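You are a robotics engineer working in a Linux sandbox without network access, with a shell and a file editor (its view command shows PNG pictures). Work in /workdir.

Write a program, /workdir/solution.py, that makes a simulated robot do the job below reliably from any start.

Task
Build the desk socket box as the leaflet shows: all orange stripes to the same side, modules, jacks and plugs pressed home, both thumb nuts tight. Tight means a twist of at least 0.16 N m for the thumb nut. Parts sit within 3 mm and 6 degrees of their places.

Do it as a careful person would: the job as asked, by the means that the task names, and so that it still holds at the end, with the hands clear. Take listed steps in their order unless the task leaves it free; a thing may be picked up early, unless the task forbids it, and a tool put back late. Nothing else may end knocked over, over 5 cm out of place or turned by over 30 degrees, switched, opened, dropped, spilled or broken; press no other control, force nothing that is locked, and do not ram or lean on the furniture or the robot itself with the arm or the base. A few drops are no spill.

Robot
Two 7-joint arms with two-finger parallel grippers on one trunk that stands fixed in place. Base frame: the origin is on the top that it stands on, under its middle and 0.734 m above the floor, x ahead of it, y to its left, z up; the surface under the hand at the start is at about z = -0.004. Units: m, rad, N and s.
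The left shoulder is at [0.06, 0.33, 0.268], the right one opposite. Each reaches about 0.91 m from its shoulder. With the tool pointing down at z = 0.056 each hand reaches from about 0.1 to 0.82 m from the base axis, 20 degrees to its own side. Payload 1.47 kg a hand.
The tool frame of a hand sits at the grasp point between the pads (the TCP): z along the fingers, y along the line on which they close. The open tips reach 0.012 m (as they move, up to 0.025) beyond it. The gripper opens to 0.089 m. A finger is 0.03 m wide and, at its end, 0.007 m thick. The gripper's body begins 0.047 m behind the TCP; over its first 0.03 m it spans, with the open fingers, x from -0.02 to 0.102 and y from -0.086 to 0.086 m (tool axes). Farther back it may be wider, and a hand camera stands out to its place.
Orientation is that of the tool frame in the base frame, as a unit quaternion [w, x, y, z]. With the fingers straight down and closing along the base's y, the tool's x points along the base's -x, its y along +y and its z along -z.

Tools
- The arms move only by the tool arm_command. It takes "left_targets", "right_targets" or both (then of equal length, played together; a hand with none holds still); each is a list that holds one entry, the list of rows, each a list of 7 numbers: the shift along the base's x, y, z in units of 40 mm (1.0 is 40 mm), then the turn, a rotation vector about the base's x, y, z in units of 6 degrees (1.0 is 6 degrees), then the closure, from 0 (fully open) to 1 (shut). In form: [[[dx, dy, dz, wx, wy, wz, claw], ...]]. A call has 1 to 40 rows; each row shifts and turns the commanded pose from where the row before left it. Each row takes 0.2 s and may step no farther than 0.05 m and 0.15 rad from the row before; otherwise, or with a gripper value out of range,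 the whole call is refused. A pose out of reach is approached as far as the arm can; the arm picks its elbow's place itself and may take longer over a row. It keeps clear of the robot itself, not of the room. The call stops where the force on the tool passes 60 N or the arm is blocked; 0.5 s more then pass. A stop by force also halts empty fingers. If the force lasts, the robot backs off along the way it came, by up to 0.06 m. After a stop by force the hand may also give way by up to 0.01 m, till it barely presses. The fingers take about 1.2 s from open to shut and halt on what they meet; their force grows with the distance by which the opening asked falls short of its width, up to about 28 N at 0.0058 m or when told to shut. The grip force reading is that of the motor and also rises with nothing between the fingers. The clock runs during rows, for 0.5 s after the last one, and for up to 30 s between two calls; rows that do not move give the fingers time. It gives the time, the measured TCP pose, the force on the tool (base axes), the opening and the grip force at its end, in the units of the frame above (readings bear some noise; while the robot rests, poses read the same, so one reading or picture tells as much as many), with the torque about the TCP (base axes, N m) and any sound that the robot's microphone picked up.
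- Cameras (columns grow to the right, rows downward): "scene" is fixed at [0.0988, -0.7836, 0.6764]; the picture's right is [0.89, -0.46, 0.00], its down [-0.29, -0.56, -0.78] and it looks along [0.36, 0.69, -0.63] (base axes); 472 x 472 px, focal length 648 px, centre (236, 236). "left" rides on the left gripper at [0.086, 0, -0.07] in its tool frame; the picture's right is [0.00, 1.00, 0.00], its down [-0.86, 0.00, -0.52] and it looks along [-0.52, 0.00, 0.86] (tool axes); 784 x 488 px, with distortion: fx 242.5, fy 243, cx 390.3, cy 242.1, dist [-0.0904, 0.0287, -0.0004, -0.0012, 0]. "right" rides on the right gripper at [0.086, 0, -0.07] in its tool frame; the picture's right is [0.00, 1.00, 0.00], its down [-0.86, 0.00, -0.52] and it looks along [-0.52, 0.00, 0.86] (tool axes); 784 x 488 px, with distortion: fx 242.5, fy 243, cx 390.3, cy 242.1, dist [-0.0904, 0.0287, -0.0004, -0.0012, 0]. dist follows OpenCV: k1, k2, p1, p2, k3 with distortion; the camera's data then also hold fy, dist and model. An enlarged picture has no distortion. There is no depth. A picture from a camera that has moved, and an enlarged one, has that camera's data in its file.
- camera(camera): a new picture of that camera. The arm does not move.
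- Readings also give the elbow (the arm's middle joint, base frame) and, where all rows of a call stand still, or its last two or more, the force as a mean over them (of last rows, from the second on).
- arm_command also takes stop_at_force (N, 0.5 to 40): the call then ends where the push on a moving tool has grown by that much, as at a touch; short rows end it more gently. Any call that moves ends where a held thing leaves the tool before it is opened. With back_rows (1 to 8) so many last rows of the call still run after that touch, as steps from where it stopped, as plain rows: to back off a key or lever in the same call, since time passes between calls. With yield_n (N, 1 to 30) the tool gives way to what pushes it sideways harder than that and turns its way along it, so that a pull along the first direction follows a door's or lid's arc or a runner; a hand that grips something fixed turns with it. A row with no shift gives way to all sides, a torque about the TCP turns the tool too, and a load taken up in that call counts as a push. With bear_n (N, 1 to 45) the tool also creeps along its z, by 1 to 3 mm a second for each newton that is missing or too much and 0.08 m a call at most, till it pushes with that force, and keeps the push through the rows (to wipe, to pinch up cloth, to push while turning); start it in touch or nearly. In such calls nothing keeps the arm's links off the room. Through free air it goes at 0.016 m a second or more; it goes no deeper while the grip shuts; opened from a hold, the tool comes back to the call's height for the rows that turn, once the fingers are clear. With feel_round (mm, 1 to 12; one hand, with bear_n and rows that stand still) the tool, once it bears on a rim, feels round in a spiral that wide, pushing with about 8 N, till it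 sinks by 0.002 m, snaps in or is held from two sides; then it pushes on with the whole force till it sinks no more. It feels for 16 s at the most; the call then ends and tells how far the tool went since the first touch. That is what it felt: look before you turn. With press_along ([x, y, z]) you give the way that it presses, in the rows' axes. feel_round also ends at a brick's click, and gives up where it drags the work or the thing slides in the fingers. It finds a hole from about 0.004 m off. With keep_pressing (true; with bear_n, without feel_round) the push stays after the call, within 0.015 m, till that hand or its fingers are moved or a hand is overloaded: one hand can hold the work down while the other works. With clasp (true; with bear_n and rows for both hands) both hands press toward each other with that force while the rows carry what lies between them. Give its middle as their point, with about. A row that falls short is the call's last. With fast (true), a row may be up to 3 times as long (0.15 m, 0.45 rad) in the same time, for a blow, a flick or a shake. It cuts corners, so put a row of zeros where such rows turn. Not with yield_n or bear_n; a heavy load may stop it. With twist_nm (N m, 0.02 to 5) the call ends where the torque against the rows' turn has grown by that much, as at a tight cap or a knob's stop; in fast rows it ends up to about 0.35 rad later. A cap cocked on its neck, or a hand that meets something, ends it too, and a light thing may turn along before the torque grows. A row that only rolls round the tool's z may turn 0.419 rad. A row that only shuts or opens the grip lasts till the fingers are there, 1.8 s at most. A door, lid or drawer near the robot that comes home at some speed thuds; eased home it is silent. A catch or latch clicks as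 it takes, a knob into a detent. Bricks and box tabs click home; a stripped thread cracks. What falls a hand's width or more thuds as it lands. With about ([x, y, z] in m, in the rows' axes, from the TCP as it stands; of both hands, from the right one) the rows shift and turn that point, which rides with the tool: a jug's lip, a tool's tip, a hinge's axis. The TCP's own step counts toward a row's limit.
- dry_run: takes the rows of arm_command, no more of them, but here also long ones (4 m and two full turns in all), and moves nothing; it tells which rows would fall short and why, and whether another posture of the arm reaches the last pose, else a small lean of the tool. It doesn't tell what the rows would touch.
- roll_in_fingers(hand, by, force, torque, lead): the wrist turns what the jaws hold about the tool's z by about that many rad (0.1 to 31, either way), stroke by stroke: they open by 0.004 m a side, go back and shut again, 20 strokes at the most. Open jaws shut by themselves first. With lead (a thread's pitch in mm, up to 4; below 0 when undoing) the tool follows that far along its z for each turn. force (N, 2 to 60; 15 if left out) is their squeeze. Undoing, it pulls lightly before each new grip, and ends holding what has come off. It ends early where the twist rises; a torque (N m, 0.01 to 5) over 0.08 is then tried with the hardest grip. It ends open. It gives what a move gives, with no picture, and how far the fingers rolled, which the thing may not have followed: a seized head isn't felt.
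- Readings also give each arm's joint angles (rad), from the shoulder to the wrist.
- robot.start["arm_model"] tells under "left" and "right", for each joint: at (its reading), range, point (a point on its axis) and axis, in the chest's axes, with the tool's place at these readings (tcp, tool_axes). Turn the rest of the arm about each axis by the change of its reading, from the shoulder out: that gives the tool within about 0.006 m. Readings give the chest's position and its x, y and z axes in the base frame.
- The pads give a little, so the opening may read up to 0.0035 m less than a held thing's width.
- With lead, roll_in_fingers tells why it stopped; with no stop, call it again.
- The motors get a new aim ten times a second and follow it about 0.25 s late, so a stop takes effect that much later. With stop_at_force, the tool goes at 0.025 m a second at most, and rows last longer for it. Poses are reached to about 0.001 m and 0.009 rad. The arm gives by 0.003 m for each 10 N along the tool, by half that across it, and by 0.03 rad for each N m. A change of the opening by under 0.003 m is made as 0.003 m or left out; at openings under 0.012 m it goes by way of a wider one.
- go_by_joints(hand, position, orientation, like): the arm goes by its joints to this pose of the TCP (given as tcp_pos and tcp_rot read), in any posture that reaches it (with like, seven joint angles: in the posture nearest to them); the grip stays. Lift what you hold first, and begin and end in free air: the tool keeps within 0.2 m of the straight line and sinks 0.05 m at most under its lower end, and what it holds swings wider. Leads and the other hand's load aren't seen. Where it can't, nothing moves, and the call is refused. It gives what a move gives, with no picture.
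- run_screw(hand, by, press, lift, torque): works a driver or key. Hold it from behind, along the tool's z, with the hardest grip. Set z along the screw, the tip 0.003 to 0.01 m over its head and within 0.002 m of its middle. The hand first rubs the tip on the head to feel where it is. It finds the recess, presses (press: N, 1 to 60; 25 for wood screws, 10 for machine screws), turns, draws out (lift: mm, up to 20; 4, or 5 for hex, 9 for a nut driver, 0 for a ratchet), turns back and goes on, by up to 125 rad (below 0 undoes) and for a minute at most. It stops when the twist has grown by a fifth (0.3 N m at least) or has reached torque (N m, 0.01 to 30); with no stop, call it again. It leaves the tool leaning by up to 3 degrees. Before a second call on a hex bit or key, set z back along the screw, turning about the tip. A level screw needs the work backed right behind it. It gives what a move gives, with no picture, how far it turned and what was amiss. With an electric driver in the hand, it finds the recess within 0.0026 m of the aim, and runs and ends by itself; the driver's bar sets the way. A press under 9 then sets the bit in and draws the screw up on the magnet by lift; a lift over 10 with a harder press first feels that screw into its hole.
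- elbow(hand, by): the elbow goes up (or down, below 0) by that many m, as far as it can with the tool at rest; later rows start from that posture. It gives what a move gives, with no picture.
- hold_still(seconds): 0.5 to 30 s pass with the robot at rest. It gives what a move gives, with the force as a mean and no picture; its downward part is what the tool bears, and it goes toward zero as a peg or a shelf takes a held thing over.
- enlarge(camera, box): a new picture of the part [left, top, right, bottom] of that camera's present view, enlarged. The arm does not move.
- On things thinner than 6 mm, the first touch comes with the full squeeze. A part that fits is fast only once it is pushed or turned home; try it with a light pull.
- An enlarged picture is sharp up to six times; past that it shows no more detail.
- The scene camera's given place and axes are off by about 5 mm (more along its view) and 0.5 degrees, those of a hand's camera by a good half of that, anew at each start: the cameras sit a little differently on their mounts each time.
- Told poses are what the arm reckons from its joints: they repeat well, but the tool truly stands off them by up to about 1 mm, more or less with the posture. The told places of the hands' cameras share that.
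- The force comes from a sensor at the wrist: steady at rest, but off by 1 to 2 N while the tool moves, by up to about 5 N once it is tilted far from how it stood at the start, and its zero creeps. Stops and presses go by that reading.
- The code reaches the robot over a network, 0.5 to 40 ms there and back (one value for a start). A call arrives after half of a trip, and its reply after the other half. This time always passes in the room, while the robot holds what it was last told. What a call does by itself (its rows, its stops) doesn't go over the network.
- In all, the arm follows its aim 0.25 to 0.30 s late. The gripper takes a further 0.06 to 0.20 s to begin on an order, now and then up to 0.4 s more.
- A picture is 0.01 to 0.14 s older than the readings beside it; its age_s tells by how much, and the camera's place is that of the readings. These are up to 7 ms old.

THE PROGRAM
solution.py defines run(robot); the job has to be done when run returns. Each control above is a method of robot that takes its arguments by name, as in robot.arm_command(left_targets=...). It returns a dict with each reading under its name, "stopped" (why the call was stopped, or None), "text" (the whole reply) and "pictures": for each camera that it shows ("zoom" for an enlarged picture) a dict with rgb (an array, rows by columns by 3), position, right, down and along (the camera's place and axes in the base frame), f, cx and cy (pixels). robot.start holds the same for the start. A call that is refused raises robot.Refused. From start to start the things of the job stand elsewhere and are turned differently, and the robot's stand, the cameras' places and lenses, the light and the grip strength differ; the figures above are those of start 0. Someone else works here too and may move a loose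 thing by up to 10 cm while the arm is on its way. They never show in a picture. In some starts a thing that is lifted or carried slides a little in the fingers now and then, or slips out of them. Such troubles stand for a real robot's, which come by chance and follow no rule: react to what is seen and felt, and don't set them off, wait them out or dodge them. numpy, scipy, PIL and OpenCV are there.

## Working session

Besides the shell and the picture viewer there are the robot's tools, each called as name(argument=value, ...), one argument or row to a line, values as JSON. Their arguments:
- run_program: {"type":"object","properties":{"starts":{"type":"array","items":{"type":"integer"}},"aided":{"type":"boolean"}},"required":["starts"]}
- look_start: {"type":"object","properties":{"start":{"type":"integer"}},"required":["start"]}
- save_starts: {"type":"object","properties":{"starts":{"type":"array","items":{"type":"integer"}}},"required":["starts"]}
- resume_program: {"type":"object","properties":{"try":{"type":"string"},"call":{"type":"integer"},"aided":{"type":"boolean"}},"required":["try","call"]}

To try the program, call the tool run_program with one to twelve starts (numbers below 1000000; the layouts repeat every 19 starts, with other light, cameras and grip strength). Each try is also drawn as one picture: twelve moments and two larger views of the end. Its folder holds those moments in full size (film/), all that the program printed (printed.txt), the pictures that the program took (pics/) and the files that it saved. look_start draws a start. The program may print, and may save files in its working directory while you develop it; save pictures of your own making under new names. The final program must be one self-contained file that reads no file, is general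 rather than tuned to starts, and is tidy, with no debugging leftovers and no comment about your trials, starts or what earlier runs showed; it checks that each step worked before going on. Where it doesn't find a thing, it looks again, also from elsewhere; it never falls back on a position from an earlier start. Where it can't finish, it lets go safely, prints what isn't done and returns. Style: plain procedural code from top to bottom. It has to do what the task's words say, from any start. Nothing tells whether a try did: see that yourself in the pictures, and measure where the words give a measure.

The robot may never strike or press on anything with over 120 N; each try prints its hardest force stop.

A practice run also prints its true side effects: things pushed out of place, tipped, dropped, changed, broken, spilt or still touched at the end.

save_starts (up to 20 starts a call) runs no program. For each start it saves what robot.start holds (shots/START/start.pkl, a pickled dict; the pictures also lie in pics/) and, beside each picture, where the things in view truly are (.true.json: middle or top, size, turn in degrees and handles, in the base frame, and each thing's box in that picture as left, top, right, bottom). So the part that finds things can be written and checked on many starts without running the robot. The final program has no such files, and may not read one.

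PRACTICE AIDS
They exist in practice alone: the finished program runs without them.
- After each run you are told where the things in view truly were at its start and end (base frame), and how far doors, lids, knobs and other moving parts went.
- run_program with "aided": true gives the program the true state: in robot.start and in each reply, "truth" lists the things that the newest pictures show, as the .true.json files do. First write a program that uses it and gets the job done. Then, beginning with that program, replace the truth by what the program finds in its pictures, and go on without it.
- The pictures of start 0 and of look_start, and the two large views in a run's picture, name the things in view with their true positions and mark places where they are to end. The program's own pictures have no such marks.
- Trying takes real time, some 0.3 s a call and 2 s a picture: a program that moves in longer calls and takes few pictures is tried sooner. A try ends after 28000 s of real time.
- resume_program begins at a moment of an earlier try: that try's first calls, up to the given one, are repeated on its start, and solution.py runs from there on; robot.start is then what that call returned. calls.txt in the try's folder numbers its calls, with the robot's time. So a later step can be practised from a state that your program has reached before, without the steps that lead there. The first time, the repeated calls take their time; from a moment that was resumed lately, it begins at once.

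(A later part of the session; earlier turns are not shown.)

```bash
cd /workdir && cat src/50_motion.py src/87_room.py
```

```text
# ---------------------------------------------------------------- moving

DOWN = np.diag([-1.0, 1.0, -1.0])
BERTH = 0.016  # how far a travelling arm keeps off things
CLUTTER = 0.055  # how high a thing may stand that has been moved unseen


class Setback(Exception):
    """A step didn't go as planned."""


def note(cell, reply):
    """Takes over the readings of a reply, and what was heard; a pop, as of a part coming out, voids the snaps before it."""
    for arm in cell.arms:
        read = {key[len(arm.hand) + 1:]: np.array(value) for key, value in reply.items() if key.startswith(arm.hand + "_")}
        arm.tool = pose(Rotation.from_quat(np.roll(read["tcp_rot"], -1)).as_matrix(), read["tcp_pos"])
        arm.q, arm.force, arm.moment, arm.width = read["joint angles"], read["force"], read["moment"], float(read["gripper_width"])
    sounds = "".join(text for text in reply["text"].splitlines() if text.startswith("heard"))
    cell.heard = (cell.heard + sounds).split("pop")[-1]
    log(reply)  # dev
    for arm in cell.arms:
        if arm.held and arm.width < arm.grip_width - 6 * MM:
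            part, arm.held = arm.held, None
            part.last_seen = arm.tool[:3, 3] * (1, 1, 0)
            raise Setback("the %s slipped out of the fingers" % part.name)
    return reply


def rows_through(start, poses, opening, stride, swing=0.145):
    """Rows for straight lines through the poses, in steps of at most a stride and a swing."""
    rows = []
    for a, b in zip([start, *poses], poses):
        shift, spin = b[:3, 3] - a[:3, 3], turn_between(a, b)
        count = int(max(np.linalg.norm(shift) / stride, np.linalg.norm(spin) / swing)) + 1
        rows += [[*(shift / count / 0.04), *(spin / count / (6 * DEG)), claw_for(opening)]] * count
    return [[float(v) for v in row] for row in rows]


def claw_for(opening):
    return float(np.clip(1 - opening / WIDEST, 0, 1))


def command(cell, arm, rows, **options):
    for first in range(0, len(rows), 40):
        reply = note(cell, cell.robot.arm_command(**{arm.hand + "_targets": [rows[first:first + 40]]}, **options))
        if reply["stopped"]:
            break
    return reply


def stay(cell, arm, count, **options):
    return command(cell, arm, [[0.0] * 6 + [claw_for(arm.opening)]] * count, **options)


def nudge(cell, arm, shift, stride, **options):
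    """Shifts the commanded pose, wherever a load has pushed the tool."""
    return command(cell, arm, rows_through(pose(), [pose(place=shift)], arm.opening, stride), **options)


def set_opening(cell, arm, opening):
    if abs(opening - arm.opening) > 1e-4:
        arm.opening = opening
        stay(cell, arm, 1)


def glide(cell, arm, *poses, stride=0.045, **options):
    return command(cell, arm, rows_through(arm.tool, poses, arm.opening, stride), **options)


def off_by(a, b):
    """A distance between two poses, in which a radian counts as ten centimetres."""
    return np.linalg.norm(a[:3, 3] - b[:3, 3]) + 0.1 * np.linalg.norm(turn_between(a, b))


def line(a, b, count):
    """Poses on the straight way from a to b."""
    spin = turn_between(a, b)
    return np.array([pose(turn(spin * s) @ a[:3, :3], a[:3, 3] * (1 - s) + b[:3, 3] * s) for s in np.linspace(0, 1, count)])


def room_on(arm, tools, q, boxes, opening):
    """The least gap of the arm, the hand and its load at each of some poses."""
    gap = np.minimum(np.min([hand_gaps(tools, w, boxes) for w in {arm.width, opening}], 0), arm_gaps(arm, q, boxes))
    return np.minimum(gap, load_gaps(tools, arm.held.shape, arm.in_hand, boxes)) if arm.held else gap


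def keeps_clear(arm, tools, q, boxes, opening):
    """Whether the arm and its load stay off everything on a way; near its ends, as far off as they are there."""
    gap = room_on(arm, tools, q, boxes, opening)
    gone = 0.1 * np.cumsum([0] + [off_by(a, b) for a, b in zip(tools, tools[1:])])
    return (gap >= np.minimum(BERTH, np.minimum(gap[0] + gone, gap[-1] + gone[-1] - gone) - 2 * MM)).all()


def swings_clear(arm, a, b, boxes, opening):
    """Whether the joints can turn evenly from one posture to another, with the tool near the straight line."""
    q = np.linspace(a, b, int(np.abs(b - a).max() / 0.04) + 2)
    tools = tools_at(arm, q)
    stray = tools[:, :3, 3] - np.linspace(tools[0, :3, 3], tools[-1, :3, 3], len(q))
    return np.linalg.norm(stray, axis=1).max() < 0.17 and stray[:, 2].min() > -0.04 and keeps_clear(arm, tools, q, boxes, opening)


def lifts(arm, t, q, boxes, opening):
    """Poses straight over t that the arm gets to from there, and their joint angles."""
    tools = np.array([shifted(t, Z * height) for height in np.arange(0, 0.34, 0.015)])
    joints, slack = joints_for(arm, tools, q)
    gap = room_on(arm, tools, joints, boxes, opening)
    good = np.logical_and.accumulate((slack > min(0.03, max(slack[0] - 0.01, -0.5))) & (gap > min(0, gap[0] - 2 * MM)))
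    return tools[good], joints[good]


def way(cell, arm, target, q, boxes, opening, floor):
    """The quickest clear way to the target: straight up, across by the joints from stop to stop, straight down."""
    places = [arm.shoulder * (1, 1, 0) + turn(Z * -arm.side * bearing) @ (radius, 0, height)
              for bearing in np.arange(-1.2, 1.6, 0.45) for radius in (0.25, 0.34, 0.45) for height in (0.2, 0.37)]
    vias = joints_for(arm, np.array([pose(DOWN, place) for place in places]))[0]
    vias[:, 6] = (arm.q[6] + q[6]) / 2
    ups, downs = lifts(arm, arm.tool, arm.q, boxes, opening), lifts(arm, target, q, boxes, opening)
    stops, joints = (np.concatenate(lists) for lists in zip(ups, (tools_at(arm, vias), vias), downs))
    good = room_on(arm, stops, joints, [floor], opening) > BERTH - 4 * MM
    good[len(ups[0]):][:len(vias)] = room_on(arm, tools_at(arm, vias), vias, boxes, opening) > BERTH
    times = np.zeros((len(stops) + 2,) * 2)
    times[:-2, :-2] = (1 + np.abs(joints[:, None] - joints).max(2) + 0.2 * cell.dice.random(len(stops))) * good * good[:, None]
    times[-2, :len(ups[0])] = 0.01 + 5 * (ups[0][:, 2, 3] - arm.tool[2, 3])
    times[len(stops) - len(downs[0]):-2, -1] = 0.01 + 5 * (downs[0][:, 2, 3] - target[2, 3])
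    checked = set()
    for _ in range(400):
        before, path = dijkstra(times, indices=len(stops), return_predecessors=True)[1], [len(stops) + 1]
        while path[0] >= 0:
            path.insert(0, before[path[0]])
        path = path[2:-1]
        if not path:
            break
        for a, b in zip(path, path[1:]):
            if (a, b) not in checked and not swings_clear(arm, joints[a], joints[b], boxes + [floor], opening):
                times[np.ix_(*[np.nonzero(np.linalg.norm(stops[:, :3, 3] - stops[i, :3, 3], axis=1) < 0.02)[0] for i in (a, b)])] = 0
                break
            checked.add((a, b))
        else:
            return stops[path], joints[path]
    arm.failed.append(target)
    raise Setback("found no clear way for the %s arm" % arm.hand)


def by_joints(cell, arm, target, q):
    """Goes to a posture by the joints; where the robot refuses that, by rows along the same way if those get there."""
    quaternion = np.roll(Rotation.from_matrix(target[:3, :3]).as_quat(), 1)
    try:
        return note(cell, cell.robot.go_by_joints(hand=arm.hand, position=target[:3, 3].tolist(), orientation=quaternion.tolist(), like=q.tolist()))
    except cell.robot.Refused:
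        rows = rows_through(arm.tool, [*tools_at(arm, np.linspace(arm.q, q, 8)[1:-1]), target], arm.opening, 0.045)
        trial = cell.robot.dry_run(**{arm.hand + "_targets": [rows[:40]]})
        log("refused", arm.hand, "from", arm.tool[:3, 3], arm.q, "to", target[:3, 3], q, traceback.format_exc().split("\n")[-2], trial["text"][-150:])  # dev
        return trial if "would fall short" in trial["text"] else command(cell, arm, rows)


def arrived(arm, reply, target, within=6 * MM):
    if reply["stopped"] or off_by(arm.tool, target) > within:
        arm.failed.append(target)
        raise Setback("the %s arm didn't arrive: %s" % (arm.hand, reply["stopped"]))


def travel(cell, arm, target, opening=None):
    """Takes the tool to a pose in free air, and then sets the opening of empty fingers."""
    q, slack = joints_for(arm, target[None])
    if slack[0] < 0:
        raise Setback("a pose is out of the %s arm's reach" % arm.hand)
    opening = arm.opening if opening is None else opening
    width, other = arm.width if arm.held else opening, other_of(cell, arm)
    boxes, floor = obstacles(cell) + arm_solids(other, other.q) + [desk_top(cell, 0)], desk_top(cell, CLUTTER)
    far = bool(np.linalg.norm(arm.tool[:2, 3] - target[:2, 3]) > 0.03)
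    straight = line(arm.tool, target, 16), np.linspace(arm.q, q[0], 16)
    if np.abs(q[0] - arm.q).max() > 0.5 or far and room_on(arm, *straight, [floor], width).min() < 0 or not keeps_clear(arm, *straight, boxes, width):
        stops, joints = way(cell, arm, target, q[0], boxes, width, floor)
        if stops[0][2, 3] > arm.tool[2, 3] + 4 * MM:
            arrived(arm, glide(cell, arm, stops[0]), stops[0])
        for stop, angles in zip(stops[1:], joints[1:]):
            arrived(arm, by_joints(cell, arm, stop, angles), stop)
        log("travel", arm.hand, len(stops), "level", stops[-1][2, 3], "planned", joints[-1], "off", np.abs(arm.q - joints[-1]).max())  # dev
    if off_by(arm.tool, target) > 1 * MM or opening != arm.opening:
        arm.opening = opening
        arrived(arm, glide(cell, arm, target), target)


# ---------------------------------------------------------------- making room

def loose_parts(cell):
    return [part for part in cell.parts if part.pose is not None and not part.seated]


def drag_out(cell, part):
    """Sets the finger tips lightly on a part that they can't get round, and draws it toward the open."""
    inspect(cell, go_and_look(cell, centre_of(part), 0.24), part)
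    middle, shifts = centre_of(part), np.array([turn(Z * bearing) @ X * 0.035 for bearing in np.arange(0, 360, 15) * DEG])
    ways = np.array([shifted(part.pose, shift * share) for shift in shifts for share in (0.2, 0.5, 1)])
    room = load_gaps(ways, part.shape, np.eye(4), obstacles(cell, part)).reshape(len(shifts), -1).sum(1)
    shift = shifts[np.argmax(room - 0.1 * np.linalg.norm(middle + shifts - (0.35, 0, 0), axis=1))]
    top = pose(turn(Z * np.arctan2(part.pose[1, 0], part.pose[0, 0])), (*middle[:2], top_of(part.shape, part.pose)))
    arm, tool, opening = plan_press(cell, part, np.array([top, shifted(top, shift)]))
    reach(cell, arm, shifted(tool, Z * 0.04), opening)
    if descend(cell, arm, shifted(tool, -Z * 8 * MM), 3, 0.012)["stopped"]:
        nudge(cell, arm, shift, 2 * MM, bear_n=2.5, press_along=[0, 0, -1])
        log("dragged", part.name, shift, (arm.tool[:3, 3] - tool[:3, 3]) / MM, arm.force)  # dev
        part.pose = shifted(part.pose, (arm.tool[:3, 3] - tool[:3, 3]) * (1, 1, 0))
    rise(cell, arm, 0.06)
    inspect(cell, arm, part)


def move_aside(cell, part):
    try:
        move = plan_move(cell, part, [])
    except Setback:
        drag_out(cell, part)
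        raise
    pick(cell, part, move)
    put_down(cell, move.arm, spot_for_load(cell, move.arm))


def movable_parts(cell):
    """The loose parts that lie on the desk."""
    return [part for part in loose_parts(cell) if bottom_of(part.shape, part.pose) < cell.desk + 6 * MM]


def clear_round(cell, place, *keep):
    """Moves one of the parts nearest to a hemmed-in place aside."""
    apart = {part: np.linalg.norm(centre_of(part) - place) for part in movable_parts(cell) if part not in keep}
    if min(apart.values(), default=1) < 0.13:
        move_aside(cell, min(apart, key=lambda part: apart[part] * cell.dice.uniform(1, 1.5)))


def make_room(cell, part, seats):
    """Tries one of the things that may help where a part can't be carried to its seat."""
    if np.isinf(seat_costs(cell, part, seats, grasps_of(part)).min()):
        clear_round(cell, seats[0, :3, 3], part)
    elif part.setbacks % 2:
        clear_round(cell, centre_of(part), part)
    else:
        drag_out(cell, part)


def clear_seat(cell, part, seat):
    """Moves aside what reaches into the room that a part is to take."""
    room = [(cell.housing.pose @ seat, box, 0) for box in part.shape["boxes"]]
    for other in loose_parts(cell):
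        if other is not part and other.pose is not None and load_gaps(other.pose[None], other.shape, np.eye(4), room)[0] < 4 * MM:
            move_aside(cell, other)


def cramped(cell, poses):
    """By how much the housing, at each of some poses, is too near the robot for an upright hand to work at ease."""
    spine = spread_over(poses, np.linspace(-STUD, STUD, 7)[:, None] * X * MM)
    posts = [(arm.shoulder, 0.26) for arm in cell.arms] + [(np.zeros(3), 0.16)]
    return np.max([radius - np.linalg.norm((spine - post)[..., :2], axis=2).min(1) for post, radius in posts], 0)


def plan_slide(cell):
    """The shortest slide that takes the housing into the open: the poses on its way, and the parts that lie in it."""
    start = cell.housing.pose
    steps = np.array([(x, y, 0, 0, 0, yaw) for x, y, _ in grid((-0.17, -0.17, 0), (0.17, 0.17, 0), 0.02) for yaw in np.arange(-24, 25, 6) * DEG])
    ways = np.array([[nudged(start, step * share, start[:3, 3]) for share in np.linspace(0, 1, 6)] for step in steps])
    ends = spread_over(ways[:, -1], np.array([-0.186 * X, 0.186 * X]))[..., :2]
    good = (cramped(cell, ways[:, -1]) < -5 * MM) & ((ends > (0.05, -0.5)) & (ends < (0.52, 0.4))).all((1, 2))
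    steps, ways = steps[good], ways[good]
    balls = np.array([(x, 0, 10, 40) for x in np.linspace(-150, 150, 11)] + [(x, y, 5, 12) for x in (-176, 176) for y in (-28, 28)]) * MM

    def meets(boxes):
        gap = gaps(ways.reshape(-1, 4, 4), balls[:, :3], balls[:, 3], boxes).reshape(len(ways), -1)
        return gap[:, 1:].min(1) < np.minimum(gap[:, 0], 8 * MM)

    movable = movable_parts(cell)
    blocked = np.array([meets([(part.pose, box, 0) for box in part.shape["boxes"]]) for part in movable]).reshape(len(movable), len(ways))
    costs = np.linalg.norm(steps * (1, 1, 0, 0, 0, 0.15), axis=1) + 0.05 * blocked.sum(0)
    costs[meets(solids(cell, cell.housing, *cell.parts))] = np.inf
    if not np.isfinite(costs).any():
        raise Setback("found no better place for the housing")
    best = np.argmin(costs)
    log("slide", steps[best], [part.name for part, hit in zip(movable, blocked[:, best]) if hit])  # dev
    return ways[best], [part for part, hit in zip(movable, blocked[:, best]) if hit]


def slide_housing(cell):
    """Takes the housing by its sides and, bearing its weight, slides it clear of the robot's feet."""
    housing, width = cell.housing, 0.066
    poses, in_the_way = plan_slide(cell)
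    cell.reserved = [(t, housing.shape["boxes"][0], 0.015) for t in poses]
    for part in in_the_way:
        move_aside(cell, part)
    cell.reserved = []
    found = [pose(turn(Z * yaw) @ DOWN @ turn(Y * lean * DEG), (x * MM, 0, 0.03)) @ pose(place=-Z * tip_of(width))
             for yaw in (0, np.pi) for lean in (-30, -15, 0, 15) for x in range(-96, 97, 24)]
    grasps = Record(poses=np.array(found), widths=np.full(len(found), width), groups=np.arange(len(found)))
    costs = hold_costs(cell, housing, poses, grasps).max(0) + 15 * np.abs(grasps.poses[:, 0, 3])
    costs[:, hand_gaps(grasps.poses, width, [(part.seat, box, 0) for part in seated_parts(cell) for box in part.shape["boxes"]]) < 3 * MM] = np.inf
    side, best = np.unravel_index(np.argmin(costs), costs.shape)
    if np.isinf(costs[side, best]):
        clear_round(cell, centre_of(housing))
        raise Setback("found no hold on the housing")
    arm, tools = cell.arms[side], poses @ grasps.poses[best]
    reach(cell, arm, shifted(tools[0], Z * 0.05), width + SPARE)
    housing.rating = SURE
    look_at_seat(cell, arm, grasps.poses[best])
    if off_by(housing.pose, poses[0]) > 5 * MM:
        raise Setback("the housing isn't where it was")
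    arrived(arm, descend(cell, arm, tools[0], 6), tools[0])
    set_opening(cell, arm, 0)
    glide(cell, arm, *shifted(tools, Z * 4 * MM), tools[-1], stride=4 * MM, stop_at_force=25)
    log("slid", arm.width, arm.force, off_by(arm.tool, tools[-1]))  # dev
    move_housing(cell, arm.tool @ inverse(grasps.poses[best]))
    set_opening(cell, arm, width + SPARE)
    rise(cell, arm, 0.05)
```

```bash
cd /workdir && sed -n 1,94p src/25_parts.py; grep -n "SETBACK" runs/044_start97/log.txt | cut -c1-150 | tail -22
```

```text
# ---------------------------------------------------------------- the kit

PITCH, DECK, FLOOR, STUD = 48.0, 45.5, 5.0, 158.6  # housing: bay to bay, top face, top of the foot plate, middle to stud
LEAFLET_LEAN = 30 * DEG
IN_STAND = 15 * MM  # how high over the desk the stick light stands in its slot


def module_shape(paint, *face):
    return shape_of(4, block(20.3, 20.3, (0, 24), "black", 0.3, weight=0.7), block(22.5, 22.5, (24, 32), paint, 0.8),
                    marking((0, -19.2), (20, 2), 32, "orange", paint, weight=1.5), *face)


def socket_shape(paint):
    return module_shape(paint, *[opening((x, 2), 2.3, 32, 1.1, "hole", paint, 8) for x in (-9.5, 9.5)])


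def outlet_shape(paint):
    return module_shape(paint, *[opening((x, 2), (7.5, 8.3), 32, 1, "hole", paint) for x in (-10.5, 10.5)])


def jack_shape(paint):
    mouth = marking((0, 0), (5.73, 4.08), 24, "hole", "desk", weight=0.8)["edges"]
    return shape_of(2, block(7.3, 8.1, (0, 15), paint, 0.4), block(8.5, 9.5, (15, 24), paint, 0.7), dict(edges=mouth))


def cap_shape():
    """An end cap, whose ribs stand out a little beyond its edges; it is the same either way up."""
    body = dict(block((-9.9, 25.2), 32.9, (0, 40), "black"), edges=block((-9.9, 23.9), 32.9, (0, 40), "black", 0.3)["edges"])
    shape = shape_of(4, body, bore(3.5, 40, "black", 2))
    return dict(shape, rests=shape["rests"][:-1])


def pin_shape(x):
    sides = block((x - 1.9, x + 1.9), 1.9, (-1, 22), "pin", 2, weight=2.5)["edges"]
    tip = [edge(a, b, -Z, out, np.zeros(3), weight=4) for a, b, out in outline((x, 0), 0.7, 0, 4)]
    return dict(block((x - 2, x + 2), 2, (0, 20), "pin"), edges=sides + tip)


def nut_shape():
    shape = shape_of(3, disc(12.4, (5.7, 14), "brass"), disc(8, (0, 5.7), "brass", "brass", True), bore(3.4, 14, "hole", 1))
    rests = ((0, 0, 0), (49, 0, 5.1), (49, 15, 5.2), (90, 0, 12), (90, 15, 12.2), (180, 0, 14))
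    return dict(shape, rests=[pose(turn(Y * tilt * DEG) @ turn(Z * spin * DEG), Z * height * MM) for tilt, spin, height in rests])


def plug_shape(paint, x, y, top, sheen, port, port_paint):
    """A plug; its sheen makes it look smaller by that much."""
    edges = block(x - 0.6 * sheen, y - sheen, (19, top - 1.4 * sheen), paint, 2.9)["edges"] + marking((0, 0), port, top, port_paint, paint, weight=2.5)["edges"]
    return shape_of(3, dict(block(x, y, (19, top), paint), edges=edges), pin_shape(-9.5), pin_shape(9.5))


def light_shape():
    """The stick light, whose upright edges are rounder than the others."""
    edges = [block(10.4, 4.85, (11.4, 46.4), "green", bevel)["edges"] for bevel in (1.2, 2)]
    body = dict(block(10, 5, (12, 46), "green"), edges=edges[0][:8] + edges[1][8:])
    return shape_of(2, body, block(7, 3.5, (45.4, 47.9), "pin", 1, "green"), block(6, 2.25, (0, 12), "pin"))


def housing_shape():
    bays = [opening(((i - 2.5) * PITCH, 0), 20.85, DECK, 1.45, "steel", "steel", weight=0.7) for i in range(6)]
    studs = [block((x - 3, x + 3), 3, (FLOOR, 54), "steel", 3, "grey", 0.4) for x in (-STUD, STUD)]
    return shape_of(8, block(186, 38, (0, FLOOR), "black", weight=0.7), block(148.1, 32.9, (FLOOR, DECK), "steel", 0.4, weight=0.7),
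                    marking((0, -28.5), (145.1, 2.5), DECK, "orange", "steel", weight=1.5), *bays, *studs)


def leaflet_shape():
    rules = [edge((x, 0, 12), (x, 0, 265), -Y, X, np.zeros(3), 0, True, 0.5) for x in (-101, 0, 101)]
    return shape_of(20, block(211, (0, 3), (1, 302), "print"), dict(edges=rules))


SHAPES = {
    "housing": housing_shape(),
    "leaflet": leaflet_shape(),
    "stand": shape_of(6, block(95, 25, (0, 27), "wood")),
    "switch module": module_shape("white", block(9, (-9, 16), (32, 34.8), "red", 0.8, "white")),
    "white socket module": socket_shape("white"),
    "red socket module": socket_shape("red"),
    "charging module": module_shape("black", opening((0, 8), (6.25, 2.55), 32, 1, "hole", "black"), opening((0, -4), (4.3, 1.55), 32, 1, "hole", "black")),
    "data module": outlet_shape("grey"),
    "phone module": outlet_shape("blue"),
    **{paint + " jack": jack_shape(paint) for paint in ("yellow", "green", "purple", "red")},
    "end cap": cap_shape(),
    "thumb nut": nut_shape(),
    "charger": plug_shape("white", 18, 13, 61, 0.1, (4.3, 1.55), "hole"),
    "adaptor": plug_shape("black", 20, 15, 69, 0.4, (4.8, 2), "white"),
    "stick light": light_shape(),
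}


def kind(paints, lies, grip, turns, entry, proud, guided):
    """How a part shows and usually lies, the box to hold it by, in how many turns it is the same,
    and how far above its seat it enters, is best let go, and may be let go."""
    return Record(paints=paints, lies=lies, grip=grip, turns=turns, entry=entry * MM, proud=proud * MM, guided=guided * MM, grasps=None)


745: 758.4 SETBACK DROPPED green jack 
785: 796.8 SETBACK the green jack isn't where it was 
840: 883.1 SETBACK the green jack slipped out of the fingers 
875: 934.1 SETBACK the purple jack needs another grasp 
963:1066.8 SETBACK DROPPED red jack 
992:1102.5 SETBACK the red jack isn't where it was 
1024:1148.5 SETBACK the red jack needs another grasp 
1132:1316.3 SETBACK found no way to carry the red jack 
1154:1340.7 SETBACK the red jack isn't where it was 
1176:1380.7 SETBACK the red jack isn't where it was 
1327:1610.8 SETBACK DROPPED end cap 
1369:1672.8 SETBACK DROPPED thumb nut 
1398:1715.3 SETBACK found no place to put the thumb nut down 
1400:1718.4 SETBACK found no place to put the thumb nut down 
1402:1719.5 SETBACK found no place to put the thumb nut down 
1404:1720.5 SETBACK found no place to put the thumb nut down 
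1406:1721.6 SETBACK found no place to put the thumb nut down 
1408:1722.7 SETBACK found no place to put the thumb nut down 
1410:1723.7 SETBACK found no place to put the thumb nut down 
1412:1724.8 SETBACK found no place to put the thumb nut down 
1414:1725.8 SETBACK found no place to put the thumb nut down 
1416:1726.9 SETBACK found no place to put the thumb nut down 
```

```bash
cd /workdir && sed -n 1325,1400p runs/044_start97/log.txt | grep -v picture | cut -c1-200; sed -n 1,60p src/45_clear.py | grep -n "def solids" ; grep -n "def solids" -A22 src/45_clear.py
```

```text
1599.0 refused right from [ 0.239 -0.452  0.146] [-0.929 -0.588 -0.016  2.813  0.354  1.229 -2.405] to [ 0.324 -0.303  0.12 ] [ 0.395 -0.408  0.     2.782 -0.472  1.008  2.294] Refused: it found no wa
1605.3 travel right 2 level 0.1201 planned [ 0.395 -0.408  0.     2.782 -0.472  1.008  2.294] off 1.304
1610.8 SETBACK DROPPED end cap 
1611.9 STATE setback end cap call 807
1614.3 travel right 2 level 0.2559 planned [ 0.626 -0.566  0.     2.475 -0.     1.232 -0.072] off 0.0052
1615.0 housing [ 327.963 -135.966   -8.378] [  0.179   0.178 -91.518] 0.8328
1623.2 housing [ 328.053 -135.821   -8.153] [  0.199   0.253 -91.489] 0.8063
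1623.2   in seat end cap 0.024
1623.2   perched end cap 0.5816 [22.458  6.486 61.293] [-0.171 -0.976 -0.136]
1623.2   check thumb nut 0.8714
1623.2   blob white [ 76. 288.] charger 0.0631
1623.2   blob white [ 28. 240.] charger 0.0215
1623.2   blob white [180. 348.] charger 0.0459
1623.2   blob white [68. 56.] None 0.0
1623.2   blob white [ 28. 120.] charger 0.0135
1623.2   blob white [136.  16.] None 0.0
1623.2   blob black [772. 380.] end cap 0.1591
1623.2   blob black [432.  40.] end cap 0.0427
1623.2   blob black [676. 312.] None 0.0
1623.2 search ['end cap'] [ 0.321 -0.315  0.007]
1644.0   in seat end cap 0.6649
1644.0   check thumb nut 0.8615
1644.0   check thumb nut 0.8643
1644.0   check charger 0.7533
1644.0   check adaptor 0.7382
1644.0 FOUND [('housing', 1.0), ('leaflet', 0.0), ('stand', 0.95), ('switch module', 0.5), ('white socket module', 0.5), ('red socket module', 0.5), ('charging module', 0.5), ('data module', 0.5), ('p
1645.8 STATE survey call 815
1645.8 ===== end cap
1646.9 STATE done end cap call 816
1646.9 ===== thumb nut
1646.9 plan thumb nut 3.2866 direct 3.2866 here 1.4353 there 1.6913
1651.6 travel right 2 level 0.3 planned [-1.081 -0.474  0.     2.284 -0.     1.332 -0.558] off 0.0129
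1655.8 travel left 3 level 0.0946 planned [1.217 0.026 0.    2.438 0.002 0.677 1.081] off 0.066
1657.1   check thumb nut 0.7703
1657.1 inspect thumb nut -> thumb nut 0.8245 0.8245 0.8245 [-0.156  0.062 -0.158] [ 0.184  0.086 -0.212]
1662.9 gripped thumb nut 24.8 of 24.2 off [-0.018  0.263 -0.112] [ 0.121 -0.283 -0.377] [-0.2  0.2 -0.1] 27.6
1664.2 load thumb nut 0.817 [-0.152 -0.055 -0.085] [-0.02  -0.027 -0.005] or 0.8234 [-0.763 -0.056  0.541] -1.2949
1667.6 travel left 2 level 0.0882 planned [ 0.84   0.008  0.     2.485  0.001  0.644 -0.234] off 0.1927
1672.8 SETBACK DROPPED thumb nut 
1673.8 STATE setback thumb nut call 834
1676.8 travel left 2 level 0.2666 planned [ 1.033  0.147  0.     1.752  0.     1.243 -0.363] off 0.051
1677.6 housing [ 328.599 -136.884   -8.649] [  0.184  -0.222 -91.449] 0.8559
1684.1 housing [ 328.529 -136.643   -8.801] [  0.208  -0.011 -91.486] 0.8368
1684.1   in seat thumb nut 0.1283
1684.1   perched thumb nut 0.6784 [-152.492  -12.126   61.158] [0.754 0.402 0.519]
1684.1   check thumb nut 0.7807
1684.1   check thumb nut 0.7692
1684.1   check charger 0.3595
1684.1   check adaptor 0.486
1684.1   blob black [468. 304.] charging module 0.2243
1684.1   blob black [528. 484.] None 0.0
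1684.1 FOUND [('housing', 1.0), ('leaflet', 0.0), ('stand', 0.95), ('switch module', 0.5), ('white socket module', 0.5), ('red socket module', 0.5), ('charging module', 0.5), ('data module', 0.5), ('p
1703.3 STATE survey call 841
1703.3 ===== thumb nut
1703.3 plan thumb nut 4.1294 direct 4.1294 here 2.0647 there 2.0647
1706.0 travel left 2 level 0.1057 planned [ 0.875 -0.104  0.     2.6    0.025  0.49   0.084] off 0.0341
1707.2   check thumb nut 0.4918
1707.2   perched close 0.6395 [-156.732  -12.786   59.513] [-0.044  0.76   0.648]
1707.2 inspect thumb nut -> thumb nut 0.7612 0.7612 0.7612 [-0.914  5.063 -2.779] [ 43.767 -30.428 -35.227]
1713.9 gripped thumb nut 24.8 of 24.2 off [ 0.232  0.007 -0.371] [-0.038  0.03  -0.034] [-0.5 -0.5 -0.2] 28.4
1715.3 load thumb nut 0.2278 [ 0.165 -0.039  0.132] [-0.005 -0.046 -0.009] or 0.6759 [-2.468 -0.154  4.189] 2.5116
1715.3 SLID
1715.3 SETBACK found no place to put the thumb nut down 
1716.9 STATE setback thumb nut call 850
1718.4 SETBACK found no place to put the thumb nut down 
47:def solids(cell, *ignore):
47:def solids(cell, *ignore):
48-    """What stands on the desk, as pose, box and the margin round it; with the housing, what sits in it is ignored too."""
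49-    found = fixtures() + [(np.eye(4), box_at(arm.shoulder * (1, 1, 0.5), (0, 0, 0.17)), 0.065) for arm in cell.arms]
50-    for thing in cell.things:
51-        if thing.pose is not None and thing not in ignore and not (thing.seated and cell.housing in ignore):
52-            found += [(thing.pose, box, 0.5 * MM if thing.seated else thing.margin) for box in thing.shape["boxes"]]
53-    return found
54-
55-
56-def backdrop(cell):
57-    """The leaflet's prop and the wall behind it; till the leaflet is found, wherever they might be."""
58-    leaflets = [cell.leaflet.pose]
59-    if cell.leaflet.pose is None:
60-        leaflets = [pose(turn(Z * (yaw - np.pi / 2))) @ pose(turn(-X * LEAFLET_LEAN), (0, 0.46, 0)) for yaw in (-0.25, 0.25)]
61-    props = [(t, box_at((0, 0.09, 0.15), (0.2 * len(leaflets), 0.08, 0.14)), 7 * MM) for t in leaflets]
62-    return props + [(t @ pose(turn(X * LEAFLET_LEAN)), box_at((0, 1.19, 0), (2, 1, 2)), 0.0) for t in leaflets]
63-
64-
65-def obstacles(cell, *ignore):
66-    return solids(cell, *ignore) + backdrop(cell)
67-
68-
69-def desk_top(cell, margin):
```

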